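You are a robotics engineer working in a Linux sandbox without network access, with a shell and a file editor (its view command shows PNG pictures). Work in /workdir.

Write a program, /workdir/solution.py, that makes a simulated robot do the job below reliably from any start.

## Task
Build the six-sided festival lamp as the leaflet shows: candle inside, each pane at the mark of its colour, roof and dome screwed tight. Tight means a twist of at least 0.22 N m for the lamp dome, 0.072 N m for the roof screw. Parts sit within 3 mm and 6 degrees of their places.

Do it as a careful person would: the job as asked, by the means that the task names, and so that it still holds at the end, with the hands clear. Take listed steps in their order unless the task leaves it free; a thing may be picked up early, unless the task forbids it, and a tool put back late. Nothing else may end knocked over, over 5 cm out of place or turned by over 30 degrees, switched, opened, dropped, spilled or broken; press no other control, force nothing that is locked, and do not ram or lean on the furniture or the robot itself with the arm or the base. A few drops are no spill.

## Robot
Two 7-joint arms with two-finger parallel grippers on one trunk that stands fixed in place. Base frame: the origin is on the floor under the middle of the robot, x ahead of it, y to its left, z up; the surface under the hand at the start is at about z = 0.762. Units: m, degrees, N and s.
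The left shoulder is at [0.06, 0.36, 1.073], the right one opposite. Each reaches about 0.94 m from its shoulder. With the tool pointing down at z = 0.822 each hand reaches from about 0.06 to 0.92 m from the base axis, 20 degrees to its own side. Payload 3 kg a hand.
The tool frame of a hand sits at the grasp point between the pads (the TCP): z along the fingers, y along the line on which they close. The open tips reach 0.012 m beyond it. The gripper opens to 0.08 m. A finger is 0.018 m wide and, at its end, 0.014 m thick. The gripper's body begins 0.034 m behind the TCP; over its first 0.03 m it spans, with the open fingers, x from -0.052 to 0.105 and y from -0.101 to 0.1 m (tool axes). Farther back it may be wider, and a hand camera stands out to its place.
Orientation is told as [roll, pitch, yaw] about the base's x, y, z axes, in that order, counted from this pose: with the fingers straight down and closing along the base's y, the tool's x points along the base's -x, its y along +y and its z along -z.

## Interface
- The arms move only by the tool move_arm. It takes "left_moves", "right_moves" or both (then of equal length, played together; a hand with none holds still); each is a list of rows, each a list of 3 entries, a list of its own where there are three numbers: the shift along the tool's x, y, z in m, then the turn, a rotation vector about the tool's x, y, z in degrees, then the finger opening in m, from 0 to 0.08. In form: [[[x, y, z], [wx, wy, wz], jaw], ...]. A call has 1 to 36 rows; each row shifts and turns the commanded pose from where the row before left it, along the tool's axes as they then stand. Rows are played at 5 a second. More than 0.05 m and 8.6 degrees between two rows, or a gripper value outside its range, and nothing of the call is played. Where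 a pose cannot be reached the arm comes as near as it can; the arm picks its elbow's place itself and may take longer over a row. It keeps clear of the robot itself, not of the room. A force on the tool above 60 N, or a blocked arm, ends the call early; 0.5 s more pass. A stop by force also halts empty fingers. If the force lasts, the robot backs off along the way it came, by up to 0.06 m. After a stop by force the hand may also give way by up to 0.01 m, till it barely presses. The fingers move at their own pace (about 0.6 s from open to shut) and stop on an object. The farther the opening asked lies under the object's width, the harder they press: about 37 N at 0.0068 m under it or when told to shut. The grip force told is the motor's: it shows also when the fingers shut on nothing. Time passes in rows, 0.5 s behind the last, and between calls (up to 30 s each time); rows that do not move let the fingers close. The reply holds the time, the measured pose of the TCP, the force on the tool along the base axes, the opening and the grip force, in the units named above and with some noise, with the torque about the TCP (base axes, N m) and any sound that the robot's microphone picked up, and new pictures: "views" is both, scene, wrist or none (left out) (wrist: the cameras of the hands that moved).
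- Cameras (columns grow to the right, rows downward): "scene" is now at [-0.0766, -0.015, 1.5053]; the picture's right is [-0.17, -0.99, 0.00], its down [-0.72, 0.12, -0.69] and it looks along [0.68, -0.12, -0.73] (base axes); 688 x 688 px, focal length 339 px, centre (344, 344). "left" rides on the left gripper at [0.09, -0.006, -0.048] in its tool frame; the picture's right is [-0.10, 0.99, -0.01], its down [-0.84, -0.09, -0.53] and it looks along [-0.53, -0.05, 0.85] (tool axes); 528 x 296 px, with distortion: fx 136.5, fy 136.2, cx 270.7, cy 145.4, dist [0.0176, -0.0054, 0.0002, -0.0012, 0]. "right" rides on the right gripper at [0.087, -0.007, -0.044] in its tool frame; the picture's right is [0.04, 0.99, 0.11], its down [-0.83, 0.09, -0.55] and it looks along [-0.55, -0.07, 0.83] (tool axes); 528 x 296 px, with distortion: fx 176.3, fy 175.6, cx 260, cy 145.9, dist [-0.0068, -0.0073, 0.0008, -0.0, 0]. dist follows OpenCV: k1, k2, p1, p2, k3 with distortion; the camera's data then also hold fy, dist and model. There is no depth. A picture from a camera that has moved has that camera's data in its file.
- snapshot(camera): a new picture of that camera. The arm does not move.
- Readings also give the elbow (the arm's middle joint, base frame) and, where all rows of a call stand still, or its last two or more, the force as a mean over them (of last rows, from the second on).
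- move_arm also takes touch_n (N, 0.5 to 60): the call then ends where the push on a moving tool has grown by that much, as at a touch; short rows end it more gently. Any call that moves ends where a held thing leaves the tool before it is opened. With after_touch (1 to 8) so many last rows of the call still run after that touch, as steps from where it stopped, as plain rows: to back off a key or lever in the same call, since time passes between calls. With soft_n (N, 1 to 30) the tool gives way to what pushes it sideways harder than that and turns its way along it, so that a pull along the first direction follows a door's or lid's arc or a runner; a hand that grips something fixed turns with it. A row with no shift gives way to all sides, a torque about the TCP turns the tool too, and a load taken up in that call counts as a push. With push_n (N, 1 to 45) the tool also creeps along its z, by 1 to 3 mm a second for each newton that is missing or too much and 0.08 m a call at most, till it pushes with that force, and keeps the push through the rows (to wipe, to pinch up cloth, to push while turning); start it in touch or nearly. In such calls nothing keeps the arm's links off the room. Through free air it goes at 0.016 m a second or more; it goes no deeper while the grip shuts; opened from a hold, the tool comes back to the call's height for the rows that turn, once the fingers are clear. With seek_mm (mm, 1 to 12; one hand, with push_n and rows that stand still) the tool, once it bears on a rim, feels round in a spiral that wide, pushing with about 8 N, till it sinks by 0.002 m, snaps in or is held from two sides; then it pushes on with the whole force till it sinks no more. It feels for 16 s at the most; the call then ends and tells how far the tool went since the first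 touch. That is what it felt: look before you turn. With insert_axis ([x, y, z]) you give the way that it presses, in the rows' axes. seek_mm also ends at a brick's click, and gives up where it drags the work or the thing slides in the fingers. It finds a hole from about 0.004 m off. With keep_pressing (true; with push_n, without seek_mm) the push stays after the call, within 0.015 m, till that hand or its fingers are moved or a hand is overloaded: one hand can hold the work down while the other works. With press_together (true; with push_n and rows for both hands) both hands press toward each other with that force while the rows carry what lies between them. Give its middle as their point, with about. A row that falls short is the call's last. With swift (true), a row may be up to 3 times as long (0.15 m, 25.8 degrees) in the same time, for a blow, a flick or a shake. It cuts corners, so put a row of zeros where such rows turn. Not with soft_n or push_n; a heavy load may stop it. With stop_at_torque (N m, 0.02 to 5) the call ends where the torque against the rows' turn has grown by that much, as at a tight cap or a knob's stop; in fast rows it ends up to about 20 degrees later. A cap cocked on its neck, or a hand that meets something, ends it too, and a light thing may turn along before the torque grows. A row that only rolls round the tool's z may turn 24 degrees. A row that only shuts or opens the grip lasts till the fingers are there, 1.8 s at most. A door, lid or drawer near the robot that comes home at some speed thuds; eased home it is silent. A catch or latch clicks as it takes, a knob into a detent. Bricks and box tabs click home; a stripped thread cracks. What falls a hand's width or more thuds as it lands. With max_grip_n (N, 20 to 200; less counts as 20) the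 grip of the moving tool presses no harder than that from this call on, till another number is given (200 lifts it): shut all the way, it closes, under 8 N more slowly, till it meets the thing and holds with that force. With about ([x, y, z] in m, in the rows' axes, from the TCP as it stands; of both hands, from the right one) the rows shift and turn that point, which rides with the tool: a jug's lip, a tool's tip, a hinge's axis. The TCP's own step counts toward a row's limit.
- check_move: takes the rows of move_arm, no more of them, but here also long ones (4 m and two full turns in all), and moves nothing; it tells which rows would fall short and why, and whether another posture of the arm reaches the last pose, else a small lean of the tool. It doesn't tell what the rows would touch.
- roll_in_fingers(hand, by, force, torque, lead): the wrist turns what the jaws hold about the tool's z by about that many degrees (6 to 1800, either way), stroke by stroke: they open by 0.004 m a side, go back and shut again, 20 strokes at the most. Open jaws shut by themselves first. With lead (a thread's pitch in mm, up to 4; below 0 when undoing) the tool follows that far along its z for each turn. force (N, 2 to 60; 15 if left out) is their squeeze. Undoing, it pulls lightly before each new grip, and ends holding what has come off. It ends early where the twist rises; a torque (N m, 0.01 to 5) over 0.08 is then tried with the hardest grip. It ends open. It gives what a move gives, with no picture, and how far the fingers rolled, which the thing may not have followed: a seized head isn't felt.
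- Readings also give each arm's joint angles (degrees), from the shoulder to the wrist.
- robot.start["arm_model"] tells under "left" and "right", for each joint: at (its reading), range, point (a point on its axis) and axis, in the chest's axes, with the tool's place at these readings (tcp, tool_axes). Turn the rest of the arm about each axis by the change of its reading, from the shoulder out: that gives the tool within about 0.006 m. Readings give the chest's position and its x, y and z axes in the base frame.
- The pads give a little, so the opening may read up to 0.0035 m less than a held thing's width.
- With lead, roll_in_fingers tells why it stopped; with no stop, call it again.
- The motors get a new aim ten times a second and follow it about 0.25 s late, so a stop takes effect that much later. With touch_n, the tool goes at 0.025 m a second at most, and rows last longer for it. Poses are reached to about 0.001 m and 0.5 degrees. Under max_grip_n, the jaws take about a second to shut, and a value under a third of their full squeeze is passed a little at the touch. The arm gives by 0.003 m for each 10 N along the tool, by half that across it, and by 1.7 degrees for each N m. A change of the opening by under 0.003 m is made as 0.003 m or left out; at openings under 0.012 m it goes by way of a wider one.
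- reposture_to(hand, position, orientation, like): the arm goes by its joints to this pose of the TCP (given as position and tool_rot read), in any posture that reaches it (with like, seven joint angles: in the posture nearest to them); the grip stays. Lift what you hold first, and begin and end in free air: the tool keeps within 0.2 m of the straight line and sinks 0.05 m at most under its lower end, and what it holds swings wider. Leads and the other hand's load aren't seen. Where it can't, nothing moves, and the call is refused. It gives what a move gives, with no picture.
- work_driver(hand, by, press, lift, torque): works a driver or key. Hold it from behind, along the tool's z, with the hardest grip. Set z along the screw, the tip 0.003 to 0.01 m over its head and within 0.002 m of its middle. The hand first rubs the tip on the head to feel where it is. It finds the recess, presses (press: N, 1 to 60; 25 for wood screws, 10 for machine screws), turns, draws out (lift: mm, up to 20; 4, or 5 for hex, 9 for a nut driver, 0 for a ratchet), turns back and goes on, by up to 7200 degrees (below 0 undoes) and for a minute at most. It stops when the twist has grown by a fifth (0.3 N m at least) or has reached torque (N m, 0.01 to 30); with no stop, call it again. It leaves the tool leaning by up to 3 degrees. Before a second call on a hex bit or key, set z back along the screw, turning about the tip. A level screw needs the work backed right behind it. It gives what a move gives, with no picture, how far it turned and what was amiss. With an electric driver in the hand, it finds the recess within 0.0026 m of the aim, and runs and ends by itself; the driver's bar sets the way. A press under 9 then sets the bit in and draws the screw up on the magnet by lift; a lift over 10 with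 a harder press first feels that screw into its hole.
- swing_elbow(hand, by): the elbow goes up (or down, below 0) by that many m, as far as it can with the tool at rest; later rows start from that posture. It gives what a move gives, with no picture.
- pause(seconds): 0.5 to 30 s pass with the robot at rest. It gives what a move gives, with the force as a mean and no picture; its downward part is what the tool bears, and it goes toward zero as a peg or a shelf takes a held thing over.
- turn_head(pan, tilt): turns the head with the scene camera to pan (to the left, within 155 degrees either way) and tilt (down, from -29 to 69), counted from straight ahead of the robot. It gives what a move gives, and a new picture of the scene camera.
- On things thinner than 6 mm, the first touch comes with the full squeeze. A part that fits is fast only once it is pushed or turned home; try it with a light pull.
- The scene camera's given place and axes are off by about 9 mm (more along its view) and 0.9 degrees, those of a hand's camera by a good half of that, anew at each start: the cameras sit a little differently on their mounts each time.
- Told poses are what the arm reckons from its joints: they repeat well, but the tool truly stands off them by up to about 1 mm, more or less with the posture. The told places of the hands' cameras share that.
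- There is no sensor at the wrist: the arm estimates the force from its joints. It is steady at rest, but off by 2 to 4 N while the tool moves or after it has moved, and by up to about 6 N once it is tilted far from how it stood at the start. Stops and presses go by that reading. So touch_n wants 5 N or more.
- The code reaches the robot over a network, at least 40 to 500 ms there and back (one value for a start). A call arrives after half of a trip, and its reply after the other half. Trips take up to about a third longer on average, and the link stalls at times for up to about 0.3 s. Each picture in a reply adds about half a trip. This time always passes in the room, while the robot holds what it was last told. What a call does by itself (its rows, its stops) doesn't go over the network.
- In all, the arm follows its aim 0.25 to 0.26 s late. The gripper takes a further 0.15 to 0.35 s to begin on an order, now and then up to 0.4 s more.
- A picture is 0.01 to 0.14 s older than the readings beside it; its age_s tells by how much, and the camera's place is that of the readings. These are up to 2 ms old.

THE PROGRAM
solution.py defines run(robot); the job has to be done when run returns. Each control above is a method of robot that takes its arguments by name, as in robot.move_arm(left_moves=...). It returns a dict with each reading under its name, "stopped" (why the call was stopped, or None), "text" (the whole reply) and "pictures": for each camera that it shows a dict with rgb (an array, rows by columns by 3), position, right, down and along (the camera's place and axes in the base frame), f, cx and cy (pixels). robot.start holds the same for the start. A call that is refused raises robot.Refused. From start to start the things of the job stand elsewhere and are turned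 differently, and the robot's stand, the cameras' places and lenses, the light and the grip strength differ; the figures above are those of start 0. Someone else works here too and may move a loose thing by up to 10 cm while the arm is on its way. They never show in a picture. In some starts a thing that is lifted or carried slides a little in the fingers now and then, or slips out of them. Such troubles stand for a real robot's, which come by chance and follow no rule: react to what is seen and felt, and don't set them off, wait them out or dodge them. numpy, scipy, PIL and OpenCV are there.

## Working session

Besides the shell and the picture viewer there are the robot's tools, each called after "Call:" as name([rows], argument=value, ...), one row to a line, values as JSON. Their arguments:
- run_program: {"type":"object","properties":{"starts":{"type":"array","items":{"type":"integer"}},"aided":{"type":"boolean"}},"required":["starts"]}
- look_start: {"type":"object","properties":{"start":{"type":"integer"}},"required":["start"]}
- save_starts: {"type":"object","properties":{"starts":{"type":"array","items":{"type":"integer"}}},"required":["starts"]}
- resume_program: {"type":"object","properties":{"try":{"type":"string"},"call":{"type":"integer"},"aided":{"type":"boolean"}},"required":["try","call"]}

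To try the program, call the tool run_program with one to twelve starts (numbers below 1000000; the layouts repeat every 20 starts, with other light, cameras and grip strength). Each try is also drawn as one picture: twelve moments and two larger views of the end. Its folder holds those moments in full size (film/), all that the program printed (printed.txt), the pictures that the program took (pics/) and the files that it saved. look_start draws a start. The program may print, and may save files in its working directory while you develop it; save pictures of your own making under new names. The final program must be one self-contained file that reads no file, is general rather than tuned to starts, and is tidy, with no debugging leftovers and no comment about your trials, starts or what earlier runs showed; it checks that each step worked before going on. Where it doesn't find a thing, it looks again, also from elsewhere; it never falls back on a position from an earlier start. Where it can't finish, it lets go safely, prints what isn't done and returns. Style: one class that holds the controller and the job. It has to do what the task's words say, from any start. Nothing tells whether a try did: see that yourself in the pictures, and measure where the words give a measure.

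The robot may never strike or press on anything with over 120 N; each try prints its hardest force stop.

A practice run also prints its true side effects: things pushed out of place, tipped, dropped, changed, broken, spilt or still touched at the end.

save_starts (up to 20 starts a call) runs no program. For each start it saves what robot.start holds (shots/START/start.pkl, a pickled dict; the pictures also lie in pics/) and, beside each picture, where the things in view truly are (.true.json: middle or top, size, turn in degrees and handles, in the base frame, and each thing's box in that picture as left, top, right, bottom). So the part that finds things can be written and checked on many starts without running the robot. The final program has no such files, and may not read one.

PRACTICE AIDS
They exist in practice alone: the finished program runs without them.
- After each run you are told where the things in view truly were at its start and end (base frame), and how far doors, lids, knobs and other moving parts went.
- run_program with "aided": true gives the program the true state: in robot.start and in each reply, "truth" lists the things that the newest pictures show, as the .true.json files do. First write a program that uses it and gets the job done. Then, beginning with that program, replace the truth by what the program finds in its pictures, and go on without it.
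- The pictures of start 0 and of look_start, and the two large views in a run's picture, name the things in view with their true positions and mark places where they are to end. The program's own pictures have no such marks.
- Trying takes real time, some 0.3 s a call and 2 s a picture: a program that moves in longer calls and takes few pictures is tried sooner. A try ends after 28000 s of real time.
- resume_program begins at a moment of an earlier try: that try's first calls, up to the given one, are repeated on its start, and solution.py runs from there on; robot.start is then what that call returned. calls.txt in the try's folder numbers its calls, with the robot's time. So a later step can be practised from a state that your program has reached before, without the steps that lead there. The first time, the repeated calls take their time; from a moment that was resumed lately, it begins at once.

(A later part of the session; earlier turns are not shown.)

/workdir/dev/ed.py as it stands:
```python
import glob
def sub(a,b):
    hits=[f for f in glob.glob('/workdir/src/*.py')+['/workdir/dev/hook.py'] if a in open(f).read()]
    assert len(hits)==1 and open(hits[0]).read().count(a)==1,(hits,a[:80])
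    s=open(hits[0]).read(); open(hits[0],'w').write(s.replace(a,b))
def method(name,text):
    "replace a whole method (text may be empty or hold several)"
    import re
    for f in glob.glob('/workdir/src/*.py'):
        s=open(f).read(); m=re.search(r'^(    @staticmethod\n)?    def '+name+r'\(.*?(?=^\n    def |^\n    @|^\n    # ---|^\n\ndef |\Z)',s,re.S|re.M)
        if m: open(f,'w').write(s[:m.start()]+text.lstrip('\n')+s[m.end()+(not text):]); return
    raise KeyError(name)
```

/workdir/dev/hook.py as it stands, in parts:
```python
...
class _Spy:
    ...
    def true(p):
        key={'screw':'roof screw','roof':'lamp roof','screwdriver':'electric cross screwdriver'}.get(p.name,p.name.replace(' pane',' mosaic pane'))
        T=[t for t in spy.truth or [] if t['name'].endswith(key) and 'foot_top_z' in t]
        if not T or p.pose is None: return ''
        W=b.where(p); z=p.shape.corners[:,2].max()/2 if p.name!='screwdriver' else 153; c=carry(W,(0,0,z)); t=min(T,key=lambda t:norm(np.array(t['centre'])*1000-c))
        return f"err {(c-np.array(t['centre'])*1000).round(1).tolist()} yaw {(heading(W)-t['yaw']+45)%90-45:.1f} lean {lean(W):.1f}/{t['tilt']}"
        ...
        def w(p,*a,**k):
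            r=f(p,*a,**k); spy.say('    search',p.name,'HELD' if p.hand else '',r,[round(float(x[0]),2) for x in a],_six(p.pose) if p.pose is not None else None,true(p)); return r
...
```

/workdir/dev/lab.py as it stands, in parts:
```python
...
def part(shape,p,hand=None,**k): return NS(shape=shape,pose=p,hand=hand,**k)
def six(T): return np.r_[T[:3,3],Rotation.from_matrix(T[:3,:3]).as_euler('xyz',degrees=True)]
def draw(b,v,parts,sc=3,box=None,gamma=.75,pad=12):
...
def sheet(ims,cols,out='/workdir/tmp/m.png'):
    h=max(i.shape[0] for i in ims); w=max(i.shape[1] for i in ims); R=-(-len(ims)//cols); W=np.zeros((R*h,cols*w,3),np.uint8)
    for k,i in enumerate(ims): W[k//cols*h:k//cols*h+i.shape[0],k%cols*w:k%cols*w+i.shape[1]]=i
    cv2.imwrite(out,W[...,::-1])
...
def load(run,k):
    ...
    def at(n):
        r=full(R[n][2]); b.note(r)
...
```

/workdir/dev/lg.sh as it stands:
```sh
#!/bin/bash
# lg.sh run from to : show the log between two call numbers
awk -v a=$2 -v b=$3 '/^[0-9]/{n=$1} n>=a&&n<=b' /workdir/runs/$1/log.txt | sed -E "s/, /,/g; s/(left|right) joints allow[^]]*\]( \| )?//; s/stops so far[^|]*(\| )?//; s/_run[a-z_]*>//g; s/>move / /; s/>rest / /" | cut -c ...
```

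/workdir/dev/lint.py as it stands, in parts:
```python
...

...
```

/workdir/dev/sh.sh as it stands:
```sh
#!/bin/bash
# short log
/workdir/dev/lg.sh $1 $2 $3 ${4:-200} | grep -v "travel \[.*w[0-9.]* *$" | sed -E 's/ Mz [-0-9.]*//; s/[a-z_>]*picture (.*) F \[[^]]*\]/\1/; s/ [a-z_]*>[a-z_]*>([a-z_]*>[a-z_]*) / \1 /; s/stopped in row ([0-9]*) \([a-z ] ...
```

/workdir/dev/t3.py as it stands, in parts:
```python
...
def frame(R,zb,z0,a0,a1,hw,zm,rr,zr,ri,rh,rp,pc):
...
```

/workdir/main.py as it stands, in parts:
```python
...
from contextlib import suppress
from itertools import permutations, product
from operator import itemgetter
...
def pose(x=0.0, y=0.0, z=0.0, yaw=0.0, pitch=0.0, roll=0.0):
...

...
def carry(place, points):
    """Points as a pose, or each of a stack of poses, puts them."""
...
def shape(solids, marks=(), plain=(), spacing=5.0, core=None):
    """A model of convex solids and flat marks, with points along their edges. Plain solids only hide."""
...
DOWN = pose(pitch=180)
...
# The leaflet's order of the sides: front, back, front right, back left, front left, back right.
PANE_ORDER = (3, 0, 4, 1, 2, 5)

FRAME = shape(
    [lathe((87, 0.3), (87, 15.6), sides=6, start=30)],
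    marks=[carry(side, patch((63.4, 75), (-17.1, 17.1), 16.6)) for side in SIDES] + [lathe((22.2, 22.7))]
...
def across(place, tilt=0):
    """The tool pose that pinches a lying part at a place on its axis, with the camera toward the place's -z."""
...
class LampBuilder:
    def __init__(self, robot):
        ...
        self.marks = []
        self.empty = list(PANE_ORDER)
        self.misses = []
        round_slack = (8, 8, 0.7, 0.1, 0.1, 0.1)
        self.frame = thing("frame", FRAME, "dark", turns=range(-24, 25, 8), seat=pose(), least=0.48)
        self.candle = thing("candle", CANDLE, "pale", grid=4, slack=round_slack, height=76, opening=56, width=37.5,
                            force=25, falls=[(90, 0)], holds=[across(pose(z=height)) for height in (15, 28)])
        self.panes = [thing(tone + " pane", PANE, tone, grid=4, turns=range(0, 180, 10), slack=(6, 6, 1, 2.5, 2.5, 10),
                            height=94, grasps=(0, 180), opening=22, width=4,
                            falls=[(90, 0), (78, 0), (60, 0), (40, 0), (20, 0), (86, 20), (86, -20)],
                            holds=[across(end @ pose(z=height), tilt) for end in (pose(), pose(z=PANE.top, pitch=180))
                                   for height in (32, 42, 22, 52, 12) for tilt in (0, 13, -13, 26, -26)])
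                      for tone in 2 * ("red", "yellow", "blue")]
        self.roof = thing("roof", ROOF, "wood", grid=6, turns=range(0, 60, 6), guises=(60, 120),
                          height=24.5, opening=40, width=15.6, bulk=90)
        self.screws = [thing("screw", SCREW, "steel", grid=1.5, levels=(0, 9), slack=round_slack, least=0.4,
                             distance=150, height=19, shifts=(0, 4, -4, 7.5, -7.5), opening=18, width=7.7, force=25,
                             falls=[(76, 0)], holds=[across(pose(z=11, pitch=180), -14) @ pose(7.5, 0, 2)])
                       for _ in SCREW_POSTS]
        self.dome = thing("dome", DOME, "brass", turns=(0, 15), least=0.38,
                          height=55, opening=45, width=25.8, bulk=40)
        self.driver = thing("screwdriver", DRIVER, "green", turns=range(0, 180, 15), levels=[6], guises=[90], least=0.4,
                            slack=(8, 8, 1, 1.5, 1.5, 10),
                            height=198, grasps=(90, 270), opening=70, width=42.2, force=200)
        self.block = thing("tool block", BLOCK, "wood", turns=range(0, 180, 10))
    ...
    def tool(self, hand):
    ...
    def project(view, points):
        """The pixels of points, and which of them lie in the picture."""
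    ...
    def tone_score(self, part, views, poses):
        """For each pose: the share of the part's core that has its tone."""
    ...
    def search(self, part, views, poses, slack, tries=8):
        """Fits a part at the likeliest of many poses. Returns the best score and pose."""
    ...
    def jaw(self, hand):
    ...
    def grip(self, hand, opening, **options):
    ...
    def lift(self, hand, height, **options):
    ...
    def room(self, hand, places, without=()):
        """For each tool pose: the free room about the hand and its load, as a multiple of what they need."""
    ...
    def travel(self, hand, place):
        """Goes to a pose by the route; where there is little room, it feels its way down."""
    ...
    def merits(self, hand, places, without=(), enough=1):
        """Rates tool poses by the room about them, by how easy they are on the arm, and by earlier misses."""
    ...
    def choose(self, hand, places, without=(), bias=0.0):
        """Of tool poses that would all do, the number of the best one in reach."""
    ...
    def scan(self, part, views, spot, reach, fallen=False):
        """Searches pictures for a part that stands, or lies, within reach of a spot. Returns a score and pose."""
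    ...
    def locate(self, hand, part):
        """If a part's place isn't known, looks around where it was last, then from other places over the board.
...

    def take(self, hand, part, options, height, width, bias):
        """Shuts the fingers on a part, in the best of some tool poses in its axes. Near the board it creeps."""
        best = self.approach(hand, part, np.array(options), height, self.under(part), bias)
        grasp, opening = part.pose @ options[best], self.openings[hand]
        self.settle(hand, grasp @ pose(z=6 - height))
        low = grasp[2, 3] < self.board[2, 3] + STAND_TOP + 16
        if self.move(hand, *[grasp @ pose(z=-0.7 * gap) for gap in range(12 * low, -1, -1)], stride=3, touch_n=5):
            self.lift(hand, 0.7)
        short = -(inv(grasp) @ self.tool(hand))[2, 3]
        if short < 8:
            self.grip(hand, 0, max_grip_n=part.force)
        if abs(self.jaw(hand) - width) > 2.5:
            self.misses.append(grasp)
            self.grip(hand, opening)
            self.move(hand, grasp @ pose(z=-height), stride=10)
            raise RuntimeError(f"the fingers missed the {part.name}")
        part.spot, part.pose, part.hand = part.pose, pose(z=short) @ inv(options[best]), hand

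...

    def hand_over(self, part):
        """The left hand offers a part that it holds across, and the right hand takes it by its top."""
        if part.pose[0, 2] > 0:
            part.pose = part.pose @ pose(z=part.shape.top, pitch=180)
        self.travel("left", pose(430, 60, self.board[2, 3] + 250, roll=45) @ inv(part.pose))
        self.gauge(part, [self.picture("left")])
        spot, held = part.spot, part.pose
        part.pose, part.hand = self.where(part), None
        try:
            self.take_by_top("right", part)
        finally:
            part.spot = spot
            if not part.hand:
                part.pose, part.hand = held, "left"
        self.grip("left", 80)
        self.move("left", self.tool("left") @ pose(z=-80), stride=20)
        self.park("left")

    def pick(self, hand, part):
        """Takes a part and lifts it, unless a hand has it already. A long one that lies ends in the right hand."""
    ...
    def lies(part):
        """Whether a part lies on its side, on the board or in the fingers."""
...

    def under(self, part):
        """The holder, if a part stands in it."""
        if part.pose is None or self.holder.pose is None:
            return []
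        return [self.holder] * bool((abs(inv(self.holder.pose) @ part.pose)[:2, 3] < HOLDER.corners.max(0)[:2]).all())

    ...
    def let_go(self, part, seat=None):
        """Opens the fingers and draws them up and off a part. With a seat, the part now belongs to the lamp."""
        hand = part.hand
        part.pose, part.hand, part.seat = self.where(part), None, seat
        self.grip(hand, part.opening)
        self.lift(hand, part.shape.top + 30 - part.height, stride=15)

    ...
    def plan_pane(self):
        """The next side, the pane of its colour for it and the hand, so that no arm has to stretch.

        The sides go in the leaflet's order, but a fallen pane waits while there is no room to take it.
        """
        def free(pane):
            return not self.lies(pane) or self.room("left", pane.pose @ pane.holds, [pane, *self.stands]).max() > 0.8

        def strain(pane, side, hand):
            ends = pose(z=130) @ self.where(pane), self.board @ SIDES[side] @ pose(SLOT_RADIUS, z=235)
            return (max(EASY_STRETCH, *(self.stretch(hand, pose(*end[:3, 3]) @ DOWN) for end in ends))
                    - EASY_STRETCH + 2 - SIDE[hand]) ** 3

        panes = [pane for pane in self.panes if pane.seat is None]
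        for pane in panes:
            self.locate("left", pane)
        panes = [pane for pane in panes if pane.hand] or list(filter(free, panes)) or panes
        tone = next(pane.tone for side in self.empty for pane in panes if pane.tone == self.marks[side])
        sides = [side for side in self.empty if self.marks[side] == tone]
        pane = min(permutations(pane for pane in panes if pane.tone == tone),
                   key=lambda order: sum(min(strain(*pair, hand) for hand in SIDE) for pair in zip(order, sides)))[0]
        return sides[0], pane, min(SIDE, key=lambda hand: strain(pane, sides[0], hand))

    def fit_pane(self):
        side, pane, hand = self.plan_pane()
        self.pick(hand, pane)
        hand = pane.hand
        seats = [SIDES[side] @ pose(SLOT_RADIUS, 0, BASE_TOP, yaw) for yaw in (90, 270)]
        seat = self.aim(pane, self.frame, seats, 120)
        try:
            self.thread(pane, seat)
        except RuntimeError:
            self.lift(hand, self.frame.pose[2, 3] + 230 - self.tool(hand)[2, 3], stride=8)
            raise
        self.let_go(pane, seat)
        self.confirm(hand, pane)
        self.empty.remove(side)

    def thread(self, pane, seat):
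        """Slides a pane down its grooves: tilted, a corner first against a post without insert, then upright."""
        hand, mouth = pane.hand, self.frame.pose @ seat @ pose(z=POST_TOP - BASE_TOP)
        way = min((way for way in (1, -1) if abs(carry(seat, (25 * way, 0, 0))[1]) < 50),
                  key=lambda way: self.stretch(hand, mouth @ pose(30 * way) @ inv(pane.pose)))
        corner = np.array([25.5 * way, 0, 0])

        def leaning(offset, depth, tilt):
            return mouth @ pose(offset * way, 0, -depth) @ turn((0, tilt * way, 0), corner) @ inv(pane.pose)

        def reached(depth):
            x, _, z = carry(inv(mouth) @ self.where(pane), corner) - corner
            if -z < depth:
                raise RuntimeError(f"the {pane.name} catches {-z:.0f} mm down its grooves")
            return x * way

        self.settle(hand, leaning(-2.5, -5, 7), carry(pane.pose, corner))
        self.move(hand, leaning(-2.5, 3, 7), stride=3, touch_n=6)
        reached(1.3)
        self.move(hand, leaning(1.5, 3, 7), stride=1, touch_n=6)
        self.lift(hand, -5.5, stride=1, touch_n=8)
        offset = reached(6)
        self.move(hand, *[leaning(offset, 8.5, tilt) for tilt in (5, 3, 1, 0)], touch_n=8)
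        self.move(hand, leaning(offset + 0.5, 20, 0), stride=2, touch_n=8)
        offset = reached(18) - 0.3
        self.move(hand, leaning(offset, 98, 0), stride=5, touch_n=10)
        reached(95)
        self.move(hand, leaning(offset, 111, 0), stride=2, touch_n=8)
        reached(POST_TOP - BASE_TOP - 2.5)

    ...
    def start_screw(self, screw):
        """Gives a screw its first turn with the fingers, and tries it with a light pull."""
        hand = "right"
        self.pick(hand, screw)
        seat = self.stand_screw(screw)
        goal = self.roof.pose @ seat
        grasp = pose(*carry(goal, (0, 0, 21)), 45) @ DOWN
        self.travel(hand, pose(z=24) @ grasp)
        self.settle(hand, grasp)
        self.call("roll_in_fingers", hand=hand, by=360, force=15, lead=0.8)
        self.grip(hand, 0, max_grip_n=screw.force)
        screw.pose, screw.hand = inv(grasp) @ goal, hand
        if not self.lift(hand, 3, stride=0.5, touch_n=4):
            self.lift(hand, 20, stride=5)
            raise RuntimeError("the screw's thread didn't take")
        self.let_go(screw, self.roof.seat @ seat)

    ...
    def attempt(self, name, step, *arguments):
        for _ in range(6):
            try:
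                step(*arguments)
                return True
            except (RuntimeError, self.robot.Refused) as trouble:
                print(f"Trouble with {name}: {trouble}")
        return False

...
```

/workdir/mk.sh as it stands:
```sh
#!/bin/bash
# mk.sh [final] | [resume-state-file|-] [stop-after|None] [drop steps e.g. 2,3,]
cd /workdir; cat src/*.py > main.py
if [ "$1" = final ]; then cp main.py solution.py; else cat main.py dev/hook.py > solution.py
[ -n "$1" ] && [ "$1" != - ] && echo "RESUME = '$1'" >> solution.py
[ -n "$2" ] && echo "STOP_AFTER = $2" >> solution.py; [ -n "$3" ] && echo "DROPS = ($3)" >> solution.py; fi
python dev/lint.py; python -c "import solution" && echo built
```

```bash
cd /workdir && grep -n "search screw" runs/043_start57/log.txt | cut -c1-150; grep "===" runs/043_start57/log.txt | tail -2;  cat dev/lab.py | head -60
```

```text
41:    search screwdriver  True [0.66] [621.0, -375.9, 751.3, -0.9, 1.2, 144.7] 
46:    search screw holder  True [0.69] [460.6, -201.3, 745.6, -0.0, 0.0, 0.1] 
321:    search screw  True [0.54, 0.47] [434.3, -210.4, 745.0, -0.0, 0.0, -4.2] 
326:    search screw  True [0.57, 0.64] [435.3, -211.4, 745.3, -0.0, 0.0, -4.2] 
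337:    search screw HELD True [0.49, 0.57] [-5.4, 0.1, 20.7, -179.9, 6.0, 179.8] 
370:    search screw  True [0.4, 0.4] [434.0, -183.5, 747.5, 73.8, 0.3, -175.8] 
=== 10 starting screw 1 (call 268)
=== 11 starting screw 2 (call 314)
import sys,glob,pickle,time,numpy as np,cv2
from types import SimpleNamespace as NS
np.set_printoptions(precision=2,suppress=True,linewidth=220)
open('/workdir/main.py','w').write(''.join(open(f).read() for f in sorted(glob.glob('/workdir/src/*.py'))))
sys.path.insert(0,'/workdir'); import main as M
from main import *
def old(run):
    "load an old-style shots.pkl -> builder, views (with .tag,.truth)"
    S=pickle.load(open(f'/workdir/runs/{run}/shots.pkl','rb'))
    b=LampBuilder.__new__(LampBuilder); b.cameras={}; b.parts=[]; V=[]
    for s in S:
        c=s['cam']; b.reply={}
        if c!='scene': b.reply={c+'_position':s['P'],c+'_tool_rot':Rotation.from_matrix(s['R']@np.diag([-1,1,-1])).as_euler('xyz',degrees=True),c+'_grip_width':s['jaw']}
        v=b.view(c,s); v.tag=s['tag']; v.truth=s['truth']; v.rgb=s['rgb']; V.append(v)
    return b,V
def things(V):
    T={}
    for v in V:
        for t in v.truth or []:
            if not any(u['name']==t['name'] and norm(np.subtract(u['centre'],t['centre']))<.006 for u in T.values()): T[len(T)]=t
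    return list(T.values())
def tpose(t,dyaw=0): return pose(t['centre'][0]*1000,t['centre'][1]*1000,t['foot_top_z'][0]*1000,t['yaw']+dyaw)
def part(shape,p,hand=None,**k): return NS(shape=shape,pose=p,hand=hand,**k)
def six(T): return np.r_[T[:3,3],Rotation.from_matrix(T[:3,:3]).as_euler('xyz',degrees=True)]
def draw(b,v,parts,sc=3,box=None,gamma=.75,pad=12):
    L=[]
    for p in parts:
        X,T=b.outline(v,p)
        if len(X): L.append(b.match(v,X,T,1.5)[:3])
    if box is None:
        U=np.vstack([l[0] for l in L]) if L else np.array([[0,0],[100,100]]); box=np.r_[np.maximum(U.min(0)-pad,0),U.max(0)+pad].astype(int)
    im=v.rgb[box[1]:box[3],box[0]:box[2]]
    if sc>30: sc=sc/max(im.shape[:2])
    im=cv2.resize((255*(im/255)**gamma).astype(np.uint8),None,fx=sc,fy=sc,interpolation=cv2.INTER_CUBIC)
    for u,n,o in L:
        for q,e in zip(u,o): cv2.circle(im,tuple((((q-box[:2]+.5)*sc-.5)*16).astype(int).tolist()),20,(0,255,0) if abs(e)<.9 else (255,0,255),-1,cv2.LINE_AA,4)
    return im
def sheet(ims,cols,out='/workdir/tmp/m.png'):
    h=max(i.shape[0] for i in ims); w=max(i.shape[1] for i in ims); R=-(-len(ims)//cols); W=np.zeros((R*h,cols*w,3),np.uint8)
    for k,i in enumerate(ims): W[k//cols*h:k//cols*h+i.shape[0],k%cols*w:k%cols*w+i.shape[1]]=i
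    cv2.imwrite(out,W[...,::-1])
def geofit(make,g,sets,slack,cam=None,rounds=(3,2,1.5,1.5),prior=3):
    "sets: (builder, part, views). fits dict g of shape parameters"
    names=list(g); g0=np.array([g[n] for n in names],float); x=g0.copy()
    for reach in rounds:
        S=make(**dict(zip(names,x))); D=[]
        key=lambda s:np.c_[s.points,abs(s.tangents)]
        for j in range(len(x)):
            S2=make(**dict(zip(names,x+1e-3*(np.arange(len(x))==j)))); d=(S2.points[cKDTree(key(S2)).query(key(S))[1]]-S.points); d-=S.tangents*(d*S.tangents).sum(1)[:,None]; d/=1e-3; d[norm(d,axis=1)>5]=0; D.append(d)
        D=np.array(D); tree=cKDTree(S.points); H=np.eye(len(x))/prior**2; r=-(x-g0)/prior**2; sc=[]
        for b,p,W in sets:
            p.shape=S; c=W[0].camera if cam else None
            sc.append(b.fit(p,W,slack,reach=reach,camera=c)); A=[];O=[];Wt=[]
            for v in W:
                X,_=b.outline(v,p)
                if not len(X): continue
                T=b.seen_at(p,v); i=tree.query(carry(inv(T),X))[1]; a,o,w=b.equations(v,p,p.pose[:3,3],reach)
                A.append(np.c_[a,np.einsum('pnk,nk->np',D[:,i],a[:,:3]@p.pose[:3,:3])]); O.append(o); Wt.append(w)
            A,O,Wt=map(np.concatenate,(A,O,Wt)); t=4*Wt*(O<100)/(1+(2*O/reach)**2)**1.5
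            N=A.T*t@A; y=A.T*t@O; N[:12,:12]+=np.diag(np.r_[slack,M.CAMERA_SLACK if cam else np.full(6,1e-6)]**-2.)
```

```bash
cd /workdir && sed -n 61,120p dev/lab.py; cat dev/t31.py; dev/sh.sh 043_start57 275 292 170; dev/sh.sh 043_start57 314 328 170; dev/sh.sh 043_start55 186 217 150 | grep -E "search|TOUCH"
```

```text
            K=N[12:,:12]@inv(N[:12,:12]); H+=N[12:,12:]-K@N[:12,12:]; r+=y[12:]-K@y[:12]
        x=x+1.3*np.linalg.solve(H,r)
    print({n:round(float(v),2) for n,v in zip(names,x)},'score',np.round(sc,2)); return dict(zip(names,x))
def cal_old(run,k=None):
    cal=pickle.load(open('/workdir/tmp/cal.pkl','rb')); k=int(run.split('start')[1]); b,V=old(run)
    for h in SIDE:
        if h in b.cameras:
            c=b.cameras[h]; e=c.error=cal[k,h][1]; c.mount=pose(*e[:3])@turn(e[3:],c.told[:3,3])@c.told
    return b,V,cal[k,'right'][2]
def load(run,k):
    "builder with the state before step k; b.at(n) gives the view of call n (and takes its readings)"
    d=f'/workdir/runs/{run}/'; R=pickle.load(open(d+'rec.pkl','rb')); S=pickle.load(open(d+f'state{k}.pkl','rb'))
    files={c:iter(sorted(glob.glob(d+f'pics/*_{c}.png'))) for c in('left','right','scene')}
    for _,_,r in R:
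        for c,p in (r['pictures'].items() if r else ()): p['file']=next(files[c],None)
    def full(r): return {**r,'pictures':{c:{**p,'rgb':cv2.imread(p['file'])[...,::-1]} for c,p in r['pictures'].items()}}
    b=LampBuilder(NS(start=full(R[0][2])))
    for p,q in zip(b.parts,S.pop('_parts')): p.__dict__.update(q)
    b.__dict__.update(S); b.R=R
    def at(n):
        r=full(R[n][2]); b.note(r)
        for v in b.views: v.rgb=r['pictures'][v.name]['rgb']; v.truth=r.get('truth')
        return b.views[0]
    b.at=at; return b
def calls(run,pat):
    import re
    return [int(l.split()[0]) for l in open(f'/workdir/runs/{run}/log.txt') if l[0].isdigit() and re.search(pat,l)]
def steps(run):
    import re
    return {int(m[1]):int(m[2]) for l in open(f'/workdir/runs/{run}/log.txt') if (m:=re.match(r'=== (\d+) .*call (\d+)',l))}
from lab import *
run=sys.argv[1]; S=steps(run); off=min(S.values()); b=load(run,min(S))
sheet([b.at(int(n)-off).rgb for n in sys.argv[2:]],2)
276 t517 r [462.7,-208.0,868.0] [-0.1,-0.2,0.3] w40.3 PIC 
278 t521 r [435.7,-183.0,797.6] [0.1,0.2,80.0] w40.3 PIC 
280 t526 r [407.3,-204.7,797.8] [-0.3,-0.2,159.8] w40.3 PIC 
    search screw  True [0.54,0.47] [434.3,-210.4,745.0,-0.0,0.0,-4.2] 
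283 t533 r [428.3,-230.0,797.0] [-0.1,0.1,35.9] w17.8 PIC 
285 t536 r [430.1,-210.0,782.2] [0.0,-0.1,-4.1] w17.8 PIC 
    search screw  True [0.57,0.64] [435.3,-211.4,745.3,-0.0,0.0,-4.2] 
286 t538 r take>settle [431.2,-211.6,775.9] [0.0,-0.1,-4.6] F [-0.5,0.5,-1.0] w17.8  
287 t539 r take>settle [431.6,-210.6,776.3] [0.0,-0.1,-4.6] F [-0.5,0.3,-1.8] w17.8  
288 t539 r take>settle [431.5,-210.7,776.2] [0.0,-0.1,-4.6] F [-0.5,0.4,-1.8] w17.8  
289 t543 r take_by_top>take [431.2,-211.2,764.8] [0.0,-0.1,-4.1] F [0.2,1.1,-0.8] w17.8  
290 t544 r take>grip [431.2,-211.2,764.9] [0.0,-0.1,-4.1] F [0.2,1.1,-0.8] w8.0  
291 t546 r lift>lift [431.2,-212.0,839.1] [0.0,-0.1,-4.1] F [0.5,0.0,-2.2] w8.0  
314 t604 r lift>lift [602.2,11.8,911.4] [-0.1,0.0,44.6] F [0.6,2.2,-0.5] w18.2  
=== 11 starting screw 2 (call 314)
316 t608 r [458.8,-195.0,870.6] [-0.1,-0.1,0.1] w18.2 PIC 
318 t612 r [455.3,-202.6,840.6] [0.1,0.0,79.9] w18.2 PIC 
320 t616 r [460.1,-207.1,870.7] [-0.1,-0.1,159.9] w18.2 PIC 
322 t624 r [461.8,-173.7,867.4] [-0.1,-0.1,0.4] w18.2 PIC 
324 t628 r [434.5,-148.3,867.2] [-0.2,0.0,79.9] w18.2 PIC 
326 t632 r [406.4,-170.5,867.9] [0.0,-0.3,160.1] w18.2 PIC 
    search screw  True [0.4,0.4] [434.0,-183.5,747.5,73.8,0.3,-175.8] 
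!!! Trouble with starting screw 2: there is no room for the right hand at the screw
!!! Trouble with starting screw 2: there is no room for the right hand at the screw
!!! Trouble with starting screw 2: there is no room for the right hand at the screw
!!! Trouble with starting screw 2: there is no room for the right hand at the screw
!!! Trouble with starting screw 2: there is no room for the right hand at the screw
!!! Trouble with starting screw 2: there is no room for the right hand at the screw
    search red pane HELD True [0.74,0.71] [1.7,-0.4,93.4,-179.8,1.0,-0.3] 
    search frame  True [0.7,0.7] [477.1,31.4,724.7,0.0,-0.0,5.7] 
193 t413 l fit_pane>thread [509.8,79.1,943.6] [0.5,5.7,-24.6] F [-0.3,1.2,0.3] w3.9  r3 TOUCH
    search red pane HELD True [0.8,0.79] [1.6,-0.2,93.4,-180.0,1.0,-0.3] 
    search frame  True [0.7,0.69] [477.0,31.3,724.6,0.0,-0.0,5.7] 
202 t427 l fit_pane>thread [508.8,79.6,943.7] [0.3,6.1,-24.6] F [-0.4,-0.5,-0.5] w3.9  r3 TOUCH
    search red pane HELD True [0.77,0.78] [1.6,-0.1,93.4,180.0,1.0,-0.4] 
    search frame  True [0.7,0.7] [476.9,31.6,724.7,0.0,-0.0,5.7] 
210 t441 l fit_pane>thread [509.3,79.9,943.7] [0.1,5.8,-24.6] F [-0.1,-0.8,0.7] w3.9  r3 TOUCH
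```

```bash
cd /workdir/dev && cat > t36.py <<'E'
from lab import *
b=load('043_start57',11); s=b.screws[1]
V=[b.at(n) for n in (316,318,320,322,324,326)]
s.pose=pose(438,-184,745)
ims=[]
for v in V:
    u=b.project(v,carry(s.pose,(0,0,6.)))[0]; bx=np.r_[np.maximum(u-[30,22],0),u+[30,22]].astype(int); ims.append(draw(b,v,[],6,bx))
for W in (V[:3],V[3:]):
    s.pose=None
    for f in (False,True):
        sc,p=b.scan(s,W,pose(438,-184,745),15,f); print(f,round(sc,2),six(p),[b.tone_score(s,[v],p[None])[0].round(2) for v in W])
b=load('043_start55',5); p=[q for q in b.panes if q.tone=='red' and q.seat is None][0]; p.hand='left'; p.pose=pose(1.4,0,93.3,-.4,.9,179.9)
sheet(ims,3,'/workdir/tmp/m.png')
b.frame.pose=pose(477,31.5,724.8,5.7)
ims=[draw(b,b.at(n),[p],3,[160,20,370,290]) for n in (158,160)]
sheet(ims,2,'/workdir/tmp/m2.png')
E
python t36.py; grep -A1 "^=== 1 " ../runs/043_start55/log.txt | head -1; grep "('left'" ../runs/043_start55/log.txt
```

```text
False 0.32 [ 431.7  -168.02  745.16    0.     -0.     -4.25] [np.float64(0.62), np.float64(0.69), np.float64(0.62)]
True 0.41 [ 438.11 -173.32  746.58   79.36    1.71  -93.8 ] [np.float64(0.62), np.float64(0.77), np.float64(0.85)]
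False 0.4 [ 432.98 -175.67  745.     -0.     -0.     -4.25] [np.float64(0.85), np.float64(0.85), np.float64(0.85)]
True 0.41 [ 435.35 -182.77  747.05   75.72   -0.51 -151.86] [np.float64(0.85), np.float64(0.85), np.float64(0.85)]
=== 1 the candle (call 32)
    ['blue', 'red', 'yellow', 'blue', 'red', 'yellow'] [('left', [7.9, 0.6, -7.8, -0.0, -0.2, -0.4], [0.9900000095367432, 1.0399999618530273, 0.9700000286102295]), ('right', [0.7, -4.0, -2.8, -0.4, -0.4, -0.3], [1.0199999809265137, 1.0199999809265137, 0.9599999785423279])]
```

View /workdir/tmp/m.png

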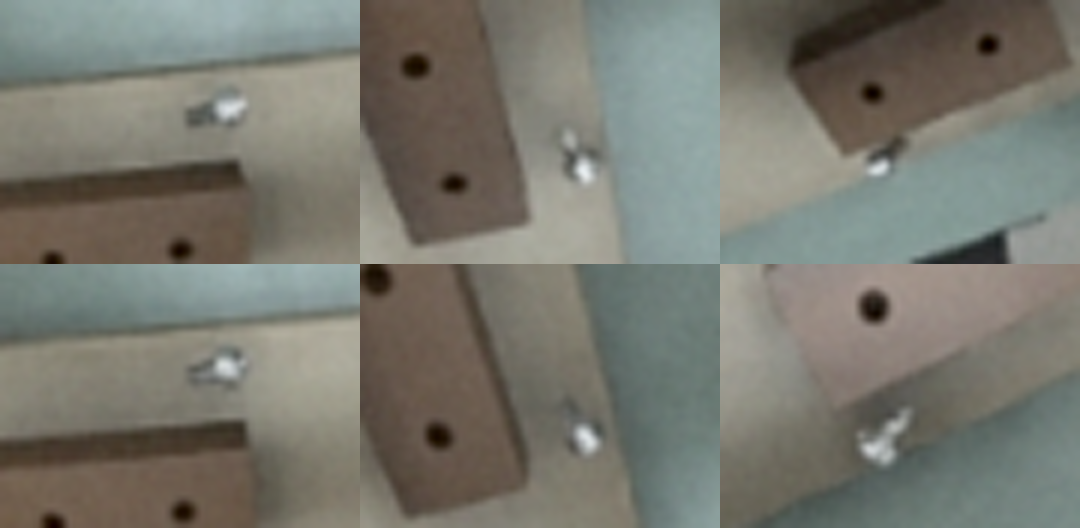

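View /workdir/tmp/m2.png

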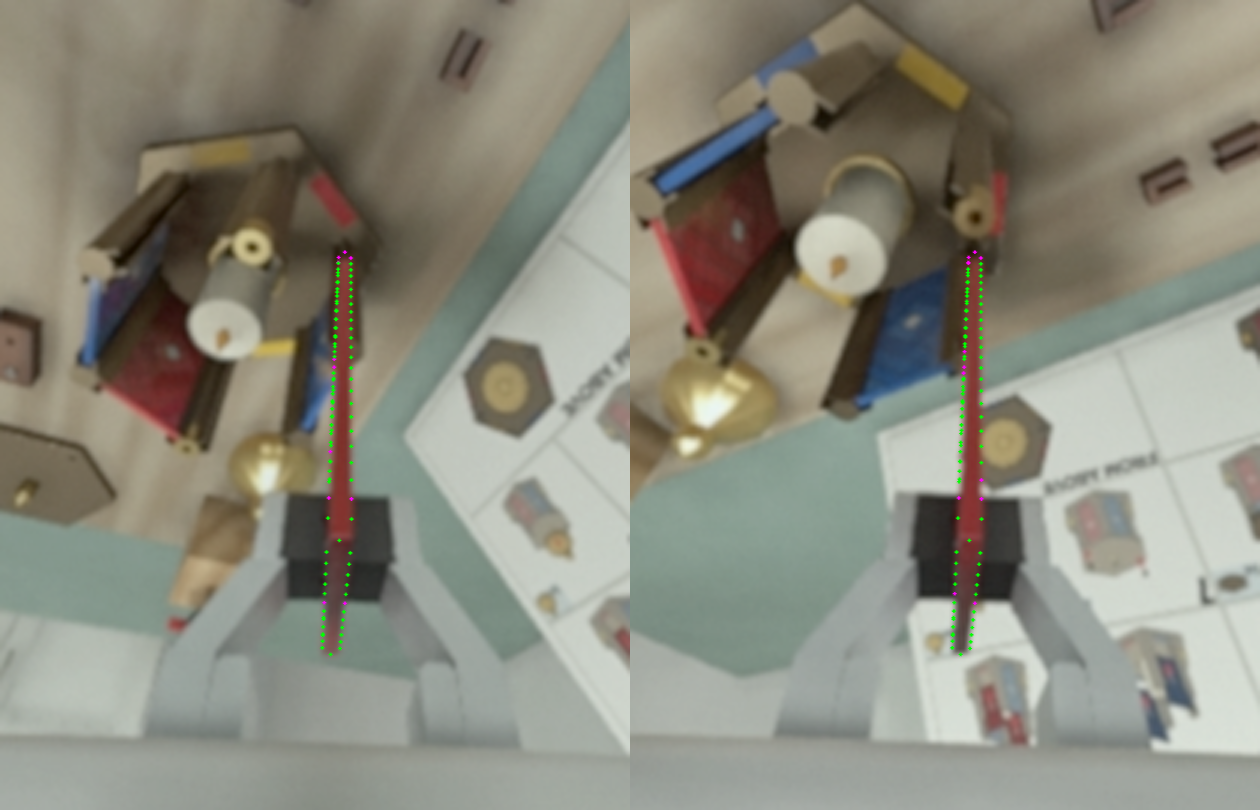

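```bash
cd /workdir
cat > dev/t37.py <<'E'
import re,glob,pickle,numpy as np,sys,json
np.set_printoptions(precision=1,suppress=True,linewidth=200)
E=[]
for run in sorted(sum([glob.glob(f'/workdir/runs/{a}*') for a in sys.argv[1:]],[])):
    k=int(run.split('start')[1])%20; T=[]
    for f in glob.glob(f'/workdir/shots/{k}/pics/*.true.json'):
        J=json.load(open(f)); J=J if isinstance(J,list) else next(v for v in J.values() if isinstance(v,list)); T+=[t for t in J if 'pane' in t['name']]
    L=open(run+'/log.txt').read().split('\n'); o=[]
    for i,l in enumerate(L):
        m=re.search(r'take>grip (\[.*?\]) (\[.*?\]).* w([34]\.\d)',l)
        if not m: continue
        p,r=map(lambda s:np.array(eval(s)),m.groups()[:2]); t=min(T,key=lambda t:np.linalg.norm(np.array(t['centre'][:2])*1000-p[:2]))
        d=np.array(t['centre'][:2])*1000-p[:2]; a=np.radians(r[2]); x=-(d@[np.cos(a),np.sin(a)])
        g=next((re.search(r'HELD \w+ \[.*?\] (\[.*?\])',q) for q in L[i:i+25] if 'HELD' in q),None)
        if g and np.linalg.norm(d)<8 and t.get('tilt',0)<2: g=eval(g[1]); foot=x-94*np.radians(r[1]); o.append((x,foot,foot-g[0]))
    print(run[14:],' '.join(f'{a:.1f}/{b:.1f}/{c:.1f}' for a,b,c in o)); E+=o
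print(np.mean(E,0),np.std(E,0))
E
python dev/t37.py 043 040
```

```text
040_start21 0.3/0.3/0.4 -0.1/-1.1/-0.8 -0.4/-1.0/-0.6 -0.2/-0.5/-0.5 1.3/1.8/1.2 -0.4/-0.9/-1.0
040_start22 -1.2/-1.6/-1.9 0.0/-0.4/-0.2 -0.7/-0.7/-0.7 0.3/-0.5/-0.2 0.3/-0.9/-0.3 -0.5/-0.7/-0.7
040_start23 1.3/1.3/1.4 -0.1/1.2/-0.1 -0.0/0.1/-0.2 -0.5/-0.8/-0.8 0.1/-0.8/0.1 0.2/0.5/0.1
040_start25 1.1/1.1/0.6
040_start29 -0.2/-0.0/-0.4 -1.1/-0.8/-0.4 1.2/1.3/0.9 0.9/0.3/-0.2 0.6/-0.5/-0.7 -0.2/-0.4/-0.9
040_start33 -0.1/-0.9/-0.4 0.4/0.1/0.0 0.4/0.6/0.5 0.9/0.7/0.9
043_start40 0.2/0.4/1.3 -0.7/-0.7/-0.1 2.1/1.9/2.1 -0.4/-0.7/-0.4 0.1/0.1/0.1 0.3/0.5/-0.1
043_start44 0.3/1.4/0.1 -0.2/-0.0/-0.2 -0.2/-0.2/-0.3 0.2/-0.3/0.2 -0.9/-1.1/-1.3 -0.3/-0.2/-0.5
043_start45 -0.6/-0.1/-0.7 -0.8/-0.9/-0.8 0.1/-0.4/0.8 -0.0/-0.2/0.5 -0.5/-0.5/-0.7 -0.5/-1.0/-1.1
043_start46 1.6/1.2/1.6 1.0/1.1/0.7 1.2/1.2/1.9 1.1/0.5/0.6 0.9/0.4/1.0 0.5/0.7/0.3
043_start47 0.8/0.8/-0.0 0.4/0.8/-0.2 -0.8/-1.1/-0.4 1.0/0.8/0.4 0.1/0.6/-0.5 -0.5/-0.8/-1.1
043_start50 -0.2/-0.3/-0.7 -0.4/-0.8/-0.6 -0.1/0.1/0.2 -0.1/-0.6/-0.9 -0.1/-0.8/-2.0 0.9/-0.4/0.1
043_start52 0.8/0.4/-0.4 0.2/-0.8/-0.3 -0.9/-1.5/-1.6 -1.7/-1.1/-1.4 -0.2/-0.3/-0.9 -1.4/-1.2/-0.9
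043_start53 0.0/-0.5/-0.7 0.6/0.5/0.1 0.4/0.8/0.8 0.6/0.7/0.7 1.3/1.5/0.4 -0.3/-0.1/-0.6
043_start55 1.6/1.9/0.0 1.1/0.7/-0.4 -0.9/-1.2/-0.3 -2.3/-2.6/-4.0
043_start56 1.2/0.6/0.8 0.1/-0.2/-0.5 0.3/0.1/-0.2 -0.2/-0.5/-0.9 0.1/-0.4/-0.6 0.2/0.0/-0.5
043_start57 -0.1/0.4/-0.5 0.1/0.3/-0.2 -0.3/-0.6/-0.5 0.2/-0.2/-0.2 -0.3/-0.8/0.0
043_start58 -0.1/0.4/-0.6 -0.1/-0.2/-0.5 0.3/-0.5/-0.2 -0.3/-0.6/-1.0 0.0/-1.1/-0.6 -0.2/0.1/-1.2
[ 0.1 -0.1 -0.2] [0.7 0.8 0.8]
```

```bash
cd /workdir && cat > dev/e.py <<'E'
from ed import *
sub("PANE_ORDER = (3, 0, 4, 1, 2, 5)\n","""PANE_ORDER = (3, 0, 4, 1, 2, 5)
# Shifts along and across a slot, tried in turn while a pane catches.
NUDGES = (0, 0), (0, 0), (2, 0), (-2, 0), (0, 1.3), (0, -1.3)
""")
sub("import permutations, product","import cycle, permutations, product")
sub("height=94, grasps=(0, 180), opening=22, width=4,","height=94, grasps=(0, 180), opening=22, width=4, nudges=cycle(NUDGES),")
sub("            self.thread(pane, seat)\n","            self.thread(pane, seat @ pose(*next(pane.nudges)))\n")
sub("leaning(-2.5, -5, 7)","leaning(-5.5, -5, 7)")
sub("leaning(-2.5, 3, 7)","leaning(-5.5, 3, 7)")
sub("opening=18, width=7.7","opening=15, width=7.7")
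sub("    def take(self, hand, part, options, height, width, bias):","    def take(self, hand, part, options, height, width, bias, play=2.5):")
sub("abs(self.jaw(hand) - width) > 2.5","abs(self.jaw(hand) - width) > play")
sub('''    def hand_over(self, part):''','''    def lay_free(self, hand, screw):
        """Pinches a lying screw any way that there is room for, and lays it down where the roof stood."""
        self.openings[hand] = 21
        middle = pose(*carry(screw.pose, (0, 0, 8)))
        lying, grasps = inv(middle) @ screw.pose, list(product(screw.grasps, screw.shifts))
        self.take(hand, screw, [inv(lying) @ pose(z=6.5, yaw=yaw) @ pose(shift) @ DOWN for yaw, shift in grasps],
                  40, 9, [-abs(shift) / 20 for _, shift in grasps], play=6)
        screw.source = self.tool(hand)
        self.lift(hand, 40, stride=12)
        places = np.array([pose(*self.roof.spot[:2, 3], self.board[2, 3] + 3, yaw) @ lying for yaw in screw.grasps])
        tools = places @ inv(screw.pose)
        best = self.choose(hand, tools, bias=self.merits(hand, places @ screw.holds, enough=3))
        self.travel(hand, pose(z=30) @ tools[best])
        self.lift(hand, -30, stride=0.7, touch_n=5)
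        self.grip(hand, 21)
        self.let_go(screw)
        screw.spot, screw.pose = screw.pose, None

    def hand_over(self, part):''')
sub('''    def under(self, part):''','''    def cramped(self, hand, part):
        """Whether a part has fallen where there is no room to take it across."""
        return (not part.hand and self.lies(part)
                and self.room(hand, part.pose @ part.holds, [part, *self.stands, *self.under(part)]).max() < 0.8)

    def under(self, part):''')
sub('''        def free(pane):
            return not self.lies(pane) or self.room("left", pane.pose @ pane.holds, [pane, *self.stands]).max() > 0.8

''','')
sub('''        panes = [pane for pane in panes if pane.hand] or list(filter(free, panes)) or panes
''','''        free = [pane for pane in panes if not self.cramped("left", pane)]
        panes = [pane for pane in panes if pane.hand] or free or panes
''')
sub('''        hand = "right"
        self.pick(hand, screw)
''','''        hand = "right"
        for each in self.screws:
            self.locate(hand, each)
        if self.cramped(hand, screw):
            self.lay_free(hand, screw)
        self.pick(hand, screw)
''')
sub("        self.grip(hand, part.opening)\n        self.lift(hand, part.shape.top","        self.grip(hand, max(part.opening, self.jaw(hand) + 7))\n        self.lift(hand, part.shape.top")
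sub("        self.grip(hand, 21)\n","")
sub("        for _ in range(6):\n            try:","        for _ in range(8):\n            try:")
E
(cd dev && python e.py); ./mk.sh /workdir/runs/043_start55/state5.pkl 8
```

```text
built
```

Call:
resume_program(try="043_start55", call=146, aided=true)

```text
start 55: the program ran to its end; ended at 520 s after 90 calls; force stops 0; side effects: none; picture: runs/044_start55/film.png
truly, at the start (base frame, m): blue mosaic pane middle [0.517, 0.327, 0.777], turned -163.0 degrees; red mosaic pane middle [0.421, 0.196, 0.777], turned -86.0 degrees; yellow mosaic pane middle [0.35, 0.189, 0.777], turned -147.0 degrees; blue mosaic pane middle [0.354, 0.308, 0.777], turned 173.0 degrees; red mosaic pane middle [0.501, 0.212, 0.777], turned 151.0 degrees; yellow mosaic pane middle [0.428, 0.318, 0.777], turned 167.0 degrees; battery candle middle [0.422, -0.116, 0.773], turned 170.0 degrees; lamp roof middle [0.376, -0.301, 0.743], turned 64.0 degrees; roof screw middle [0.33, -0.095, 0.74], turned 63.0 degrees; roof screw middle [0.348, -0.142, 0.74], turned -84.0 degrees; lamp dome middle [0.576, -0.162, 0.76], turned 55.0 degrees; electric cross screwdriver middle [0.574, -0.296, 0.884], turned -84.0 degrees; way bar (green end pushed in: it drives in; red: o middle [0.569, -0.297, 0.833], slid to 0.005 (shut -0.005, open 0.005); electric cross screwdriver shaft middle [0.574, -0.296, 0.78], turned to 0.0 degrees (shut 0.0, open 360.0); tool block middle [0.575, -0.296, 0.76], turned -84.0 degrees; lamp frame middle [0.477, 0.031, 0.786], turned -84.0 degrees
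truly, at the end (base frame, m): blue mosaic pane middle [0.42, 0.025, 0.793], turned 96.0 degrees; red mosaic pane middle [0.454, -0.021, 0.793], turned -24.0 degrees; yellow mosaic pane middle [0.444, 0.078, 0.793], turned 36.0 degrees; blue mosaic pane middle [0.534, 0.037, 0.793], turned 95.0 degrees; red mosaic pane middle [0.5, 0.083, 0.793], turned 156.0 degrees; yellow mosaic pane middle [0.51, -0.016, 0.793], turned -145.0 degrees; battery candle middle [0.477, 0.032, 0.789], turned 140.0 degrees; lamp roof middle [0.376, -0.301, 0.743], turned 64.0 degrees; lamp dome middle [0.576, -0.162, 0.76], turned 55.0 degrees
truly, parts that move: way bar (green end pushed in: it drives in; red: o slides from -5 (shut) to 5 (open) mm: 5 at the start, 5 to 5 on the way, 5 at the end; electric cross screwdriver shaft turns from 0 (shut) to 360 (open) degrees: 0 at the start, 0 to 0 on the way, -0 at the end
[236] The lamp is built.
[236] sim 520s real 275s
```

```bash
cd /workdir && dev/sh.sh 044_start55 147 240 170 | grep -E "HELD|thread \[|!!!|search frame"; ./mk.sh /workdir/runs/043_start57/state11.pkl 12
```

```text
    search red pane HELD True [0.83,0.83] [-0.8,0.3,93.5,179.8,-0.5,-0.2] err [-1.3,0.3,0.7] yaw 0.6 lean 0.4/0
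    search frame  True [0.7,0.7] [477.0,31.4,724.7,0.0,-0.0,5.7] err [-0.0,0.3,-0.3] yaw -0.3 lean 0.0/0
167 t369 l fit_pane>thread [505.6,80.4,940.5] [-0.2,7.1,-24.6] F [-0.5,0.1,0.7] w3.9  
168 t371 l fit_pane>thread [511.6,79.0,939.1] [-0.3,8.2,-24.7] F [-4.4,2.5,1.0] w3.9  
170 t375 l fit_pane>thread [500.5,83.7,931.1] [-0.1,0.0,-24.3] F [-0.2,0.5,0.4] w3.9  
171 t377 l fit_pane>thread [500.0,83.6,920.2] [-0.2,0.2,-24.7] F [-0.8,0.4,-0.1] w3.9  
172 t382 l fit_pane>thread [499.5,83.7,842.5] [-0.2,0.5,-24.7] F [-0.1,-0.5,0.1] w3.9  
173 t384 l fit_pane>thread [499.4,83.6,835.1] [-0.1,0.6,-24.6] F [-1.3,1.1,-0.7] w3.9  r6 TOUCH
    search yellow pane HELD True [0.81,0.78] [1.0,0.1,93.8,179.8,0.6,-0.5] err [-0.1,-0.6,0.2] yaw 0.2 lean 0.4/0
    search frame  True [0.73,0.73] [476.8,31.7,724.8,0.0,0.0,5.7] err [-0.2,0.7,-0.2] yaw -0.3 lean 0.0/0
196 t427 l fit_pane>thread [438.7,74.5,939.4] [-0.1,-7.5,35.5] F [0.0,0.0,0.9] w3.9  
197 t429 l fit_pane>thread [432.6,70.0,939.8] [0.1,-7.8,35.2] F [1.9,0.6,-0.4] w3.9  
199 t433 l fit_pane>thread [442.5,76.5,932.5] [0.0,-0.3,35.1] F [-0.9,-0.4,0.4] w3.9  
200 t435 l fit_pane>thread [442.6,77.2,920.3] [-0.3,-0.6,35.1] F [-0.4,-0.5,0.4] w3.9  
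201 t439 l fit_pane>thread [442.9,77.3,841.7] [0.0,-0.7,35.1] F [-0.8,-1.7,0.5] w3.9  
202 t442 l fit_pane>thread [443.4,78.2,835.2] [0.0,-0.3,35.6] F [0.0,-0.8,0.5] w3.9  r7 TOUCH
    search yellow pane HELD True [0.86,0.86] [-0.5,0.4,95.1,179.7,-0.3,-0.4] err [0.2,0.3,-1.4] yaw -0.0 lean 0.5/1
    search frame  True [0.73,0.73] [477.1,31.8,724.8,0.0,-0.0,5.6] err [0.1,0.8,-0.2] yaw -0.4 lean 0.0/0
225 t492 l fit_pane>thread [515.6,-11.1,941.2] [-0.1,7.3,35.4] F [0.5,-0.1,-0.2] w3.9  
226 t494 l fit_pane>thread [520.8,-7.5,940.8] [-0.5,8.0,34.9] F [-3.1,-2.0,-0.2] w3.9  
228 t498 l fit_pane>thread [510.4,-15.2,932.9] [-0.1,-0.6,35.6] F [-2.0,-1.1,0.3] w3.9  
229 t500 l fit_pane>thread [509.9,-14.2,922.4] [-0.5,0.4,35.1] F [0.7,-0.1,0.8] w3.9  
230 t504 l fit_pane>thread [510.2,-14.8,844.1] [-0.3,0.3,35.1] F [0.1,-0.6,0.2] w3.9  
231 t507 l fit_pane>thread [510.3,-15.2,834.4] [-0.2,0.3,35.1] F [0.1,0.1,0.7] w3.9  r7 TOUCH
!!! The lamp is built.
!!! sim 520s real 275s
built
```

Call:
resume_program(try="043_start57", call=314, aided=true)

```text
start 57: the program ran to its end; ended at 914 s after 139 calls; force stops 0; side effects: none; picture: runs/045_start57/film.png
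truly, at the start (base frame, m): yellow mosaic pane middle [0.494, 0.114, 0.797], turned -90.0 degrees; red mosaic pane middle [0.563, 0.225, 0.797], turned 105.0 degrees; blue mosaic pane middle [0.505, 0.235, 0.797], turned -171.0 degrees; yellow mosaic pane middle [0.658, 0.23, 0.797], turned -168.0 degrees; red mosaic pane middle [0.677, 0.107, 0.8], turned -90.0 degrees; blue mosaic pane middle [0.584, 0.114, 0.797], turned -90.0 degrees; battery candle middle [0.547, -0.222, 0.793], turned -54.0 degrees; lamp roof middle [0.49, -0.361, 0.763], turned -62.0 degrees; roof screw middle [0.438, -0.184, 0.751], turned 124.0 degrees; roof screw middle [0.434, -0.211, 0.751], turned 119.0 degrees; lamp dome middle [0.699, -0.254, 0.78], turned -68.0 degrees; electric cross screwdriver middle [0.617, -0.376, 0.904], turned -125.0 degrees; way bar (green end pushed in: it drives in; red: o middle [0.614, -0.374, 0.853], slid to 0.005 (shut -0.005, open 0.005); electric cross screwdriver shaft middle [0.619, -0.377, 0.8], turned to -0.0 degrees (shut 0.0, open 360.0); tool block middle [0.62, -0.376, 0.78], turned -99.0 degrees; lamp frame middle [0.597, -0.054, 0.806], turned -94.0 degrees
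truly, at the end (base frame, m): yellow mosaic pane middle [0.654, -0.059, 0.813], turned -95.0 degrees; red mosaic pane middle [0.566, -0.101, 0.813], turned 145.0 degrees; blue mosaic pane middle [0.573, -0.002, 0.813], turned 25.0 degrees; yellow mosaic pane middle [0.54, -0.05, 0.813], turned 85.0 degrees; red mosaic pane middle [0.629, -0.007, 0.813], turned -35.0 degrees; blue mosaic pane middle [0.622, -0.105, 0.813], turned -154.0 degrees; battery candle middle [0.598, -0.053, 0.809], turned -85.0 degrees; lamp roof middle [0.598, -0.054, 0.879], turned -94.0 degrees; roof screw middle [0.433, -0.177, 0.748], turned 20.0 degrees; roof screw middle [0.603, 0.012, 0.872], turned -157.0 degrees; lamp dome middle [0.699, -0.254, 0.78], turned -68.0 degrees; electric cross screwdriver middle [0.617, -0.377, 0.904], turned -125.0 degrees; way bar (green end pushed in: it drives in; red: o middle [0.614, -0.374, 0.853], slid to 0.005 (shut -0.005, open 0.005)
truly, parts that move: way bar (green end pushed in: it drives in; red: o slides from -5 (shut) to 5 (open) mm: 5 at the start, 5 to 5 on the way, 5 at the end; electric cross screwdriver shaft turns from 0 (shut) to 360 (open) degrees: -0 at the start, -0 to -0 on the way, -0 at the end
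[331] Trouble with starting screw 2: the screw isn't where it was seen
[348] Trouble with starting screw 2: the screw isn't where it was seen
[365] Trouble with starting screw 2: the screw isn't where it was seen
[382] Trouble with starting screw 2: the screw isn't where it was seen
[399] Trouble with starting screw 2: the screw isn't where it was seen
[416] Trouble with starting screw 2: the screw isn't where it was seen
[439] Trouble with starting screw 2: the screw isn't where it was seen
[450] Trouble with starting screw 2: the screw isn't where it was seen
[453] Not done: starting screw 2
[453] sim 914s real 288s
```

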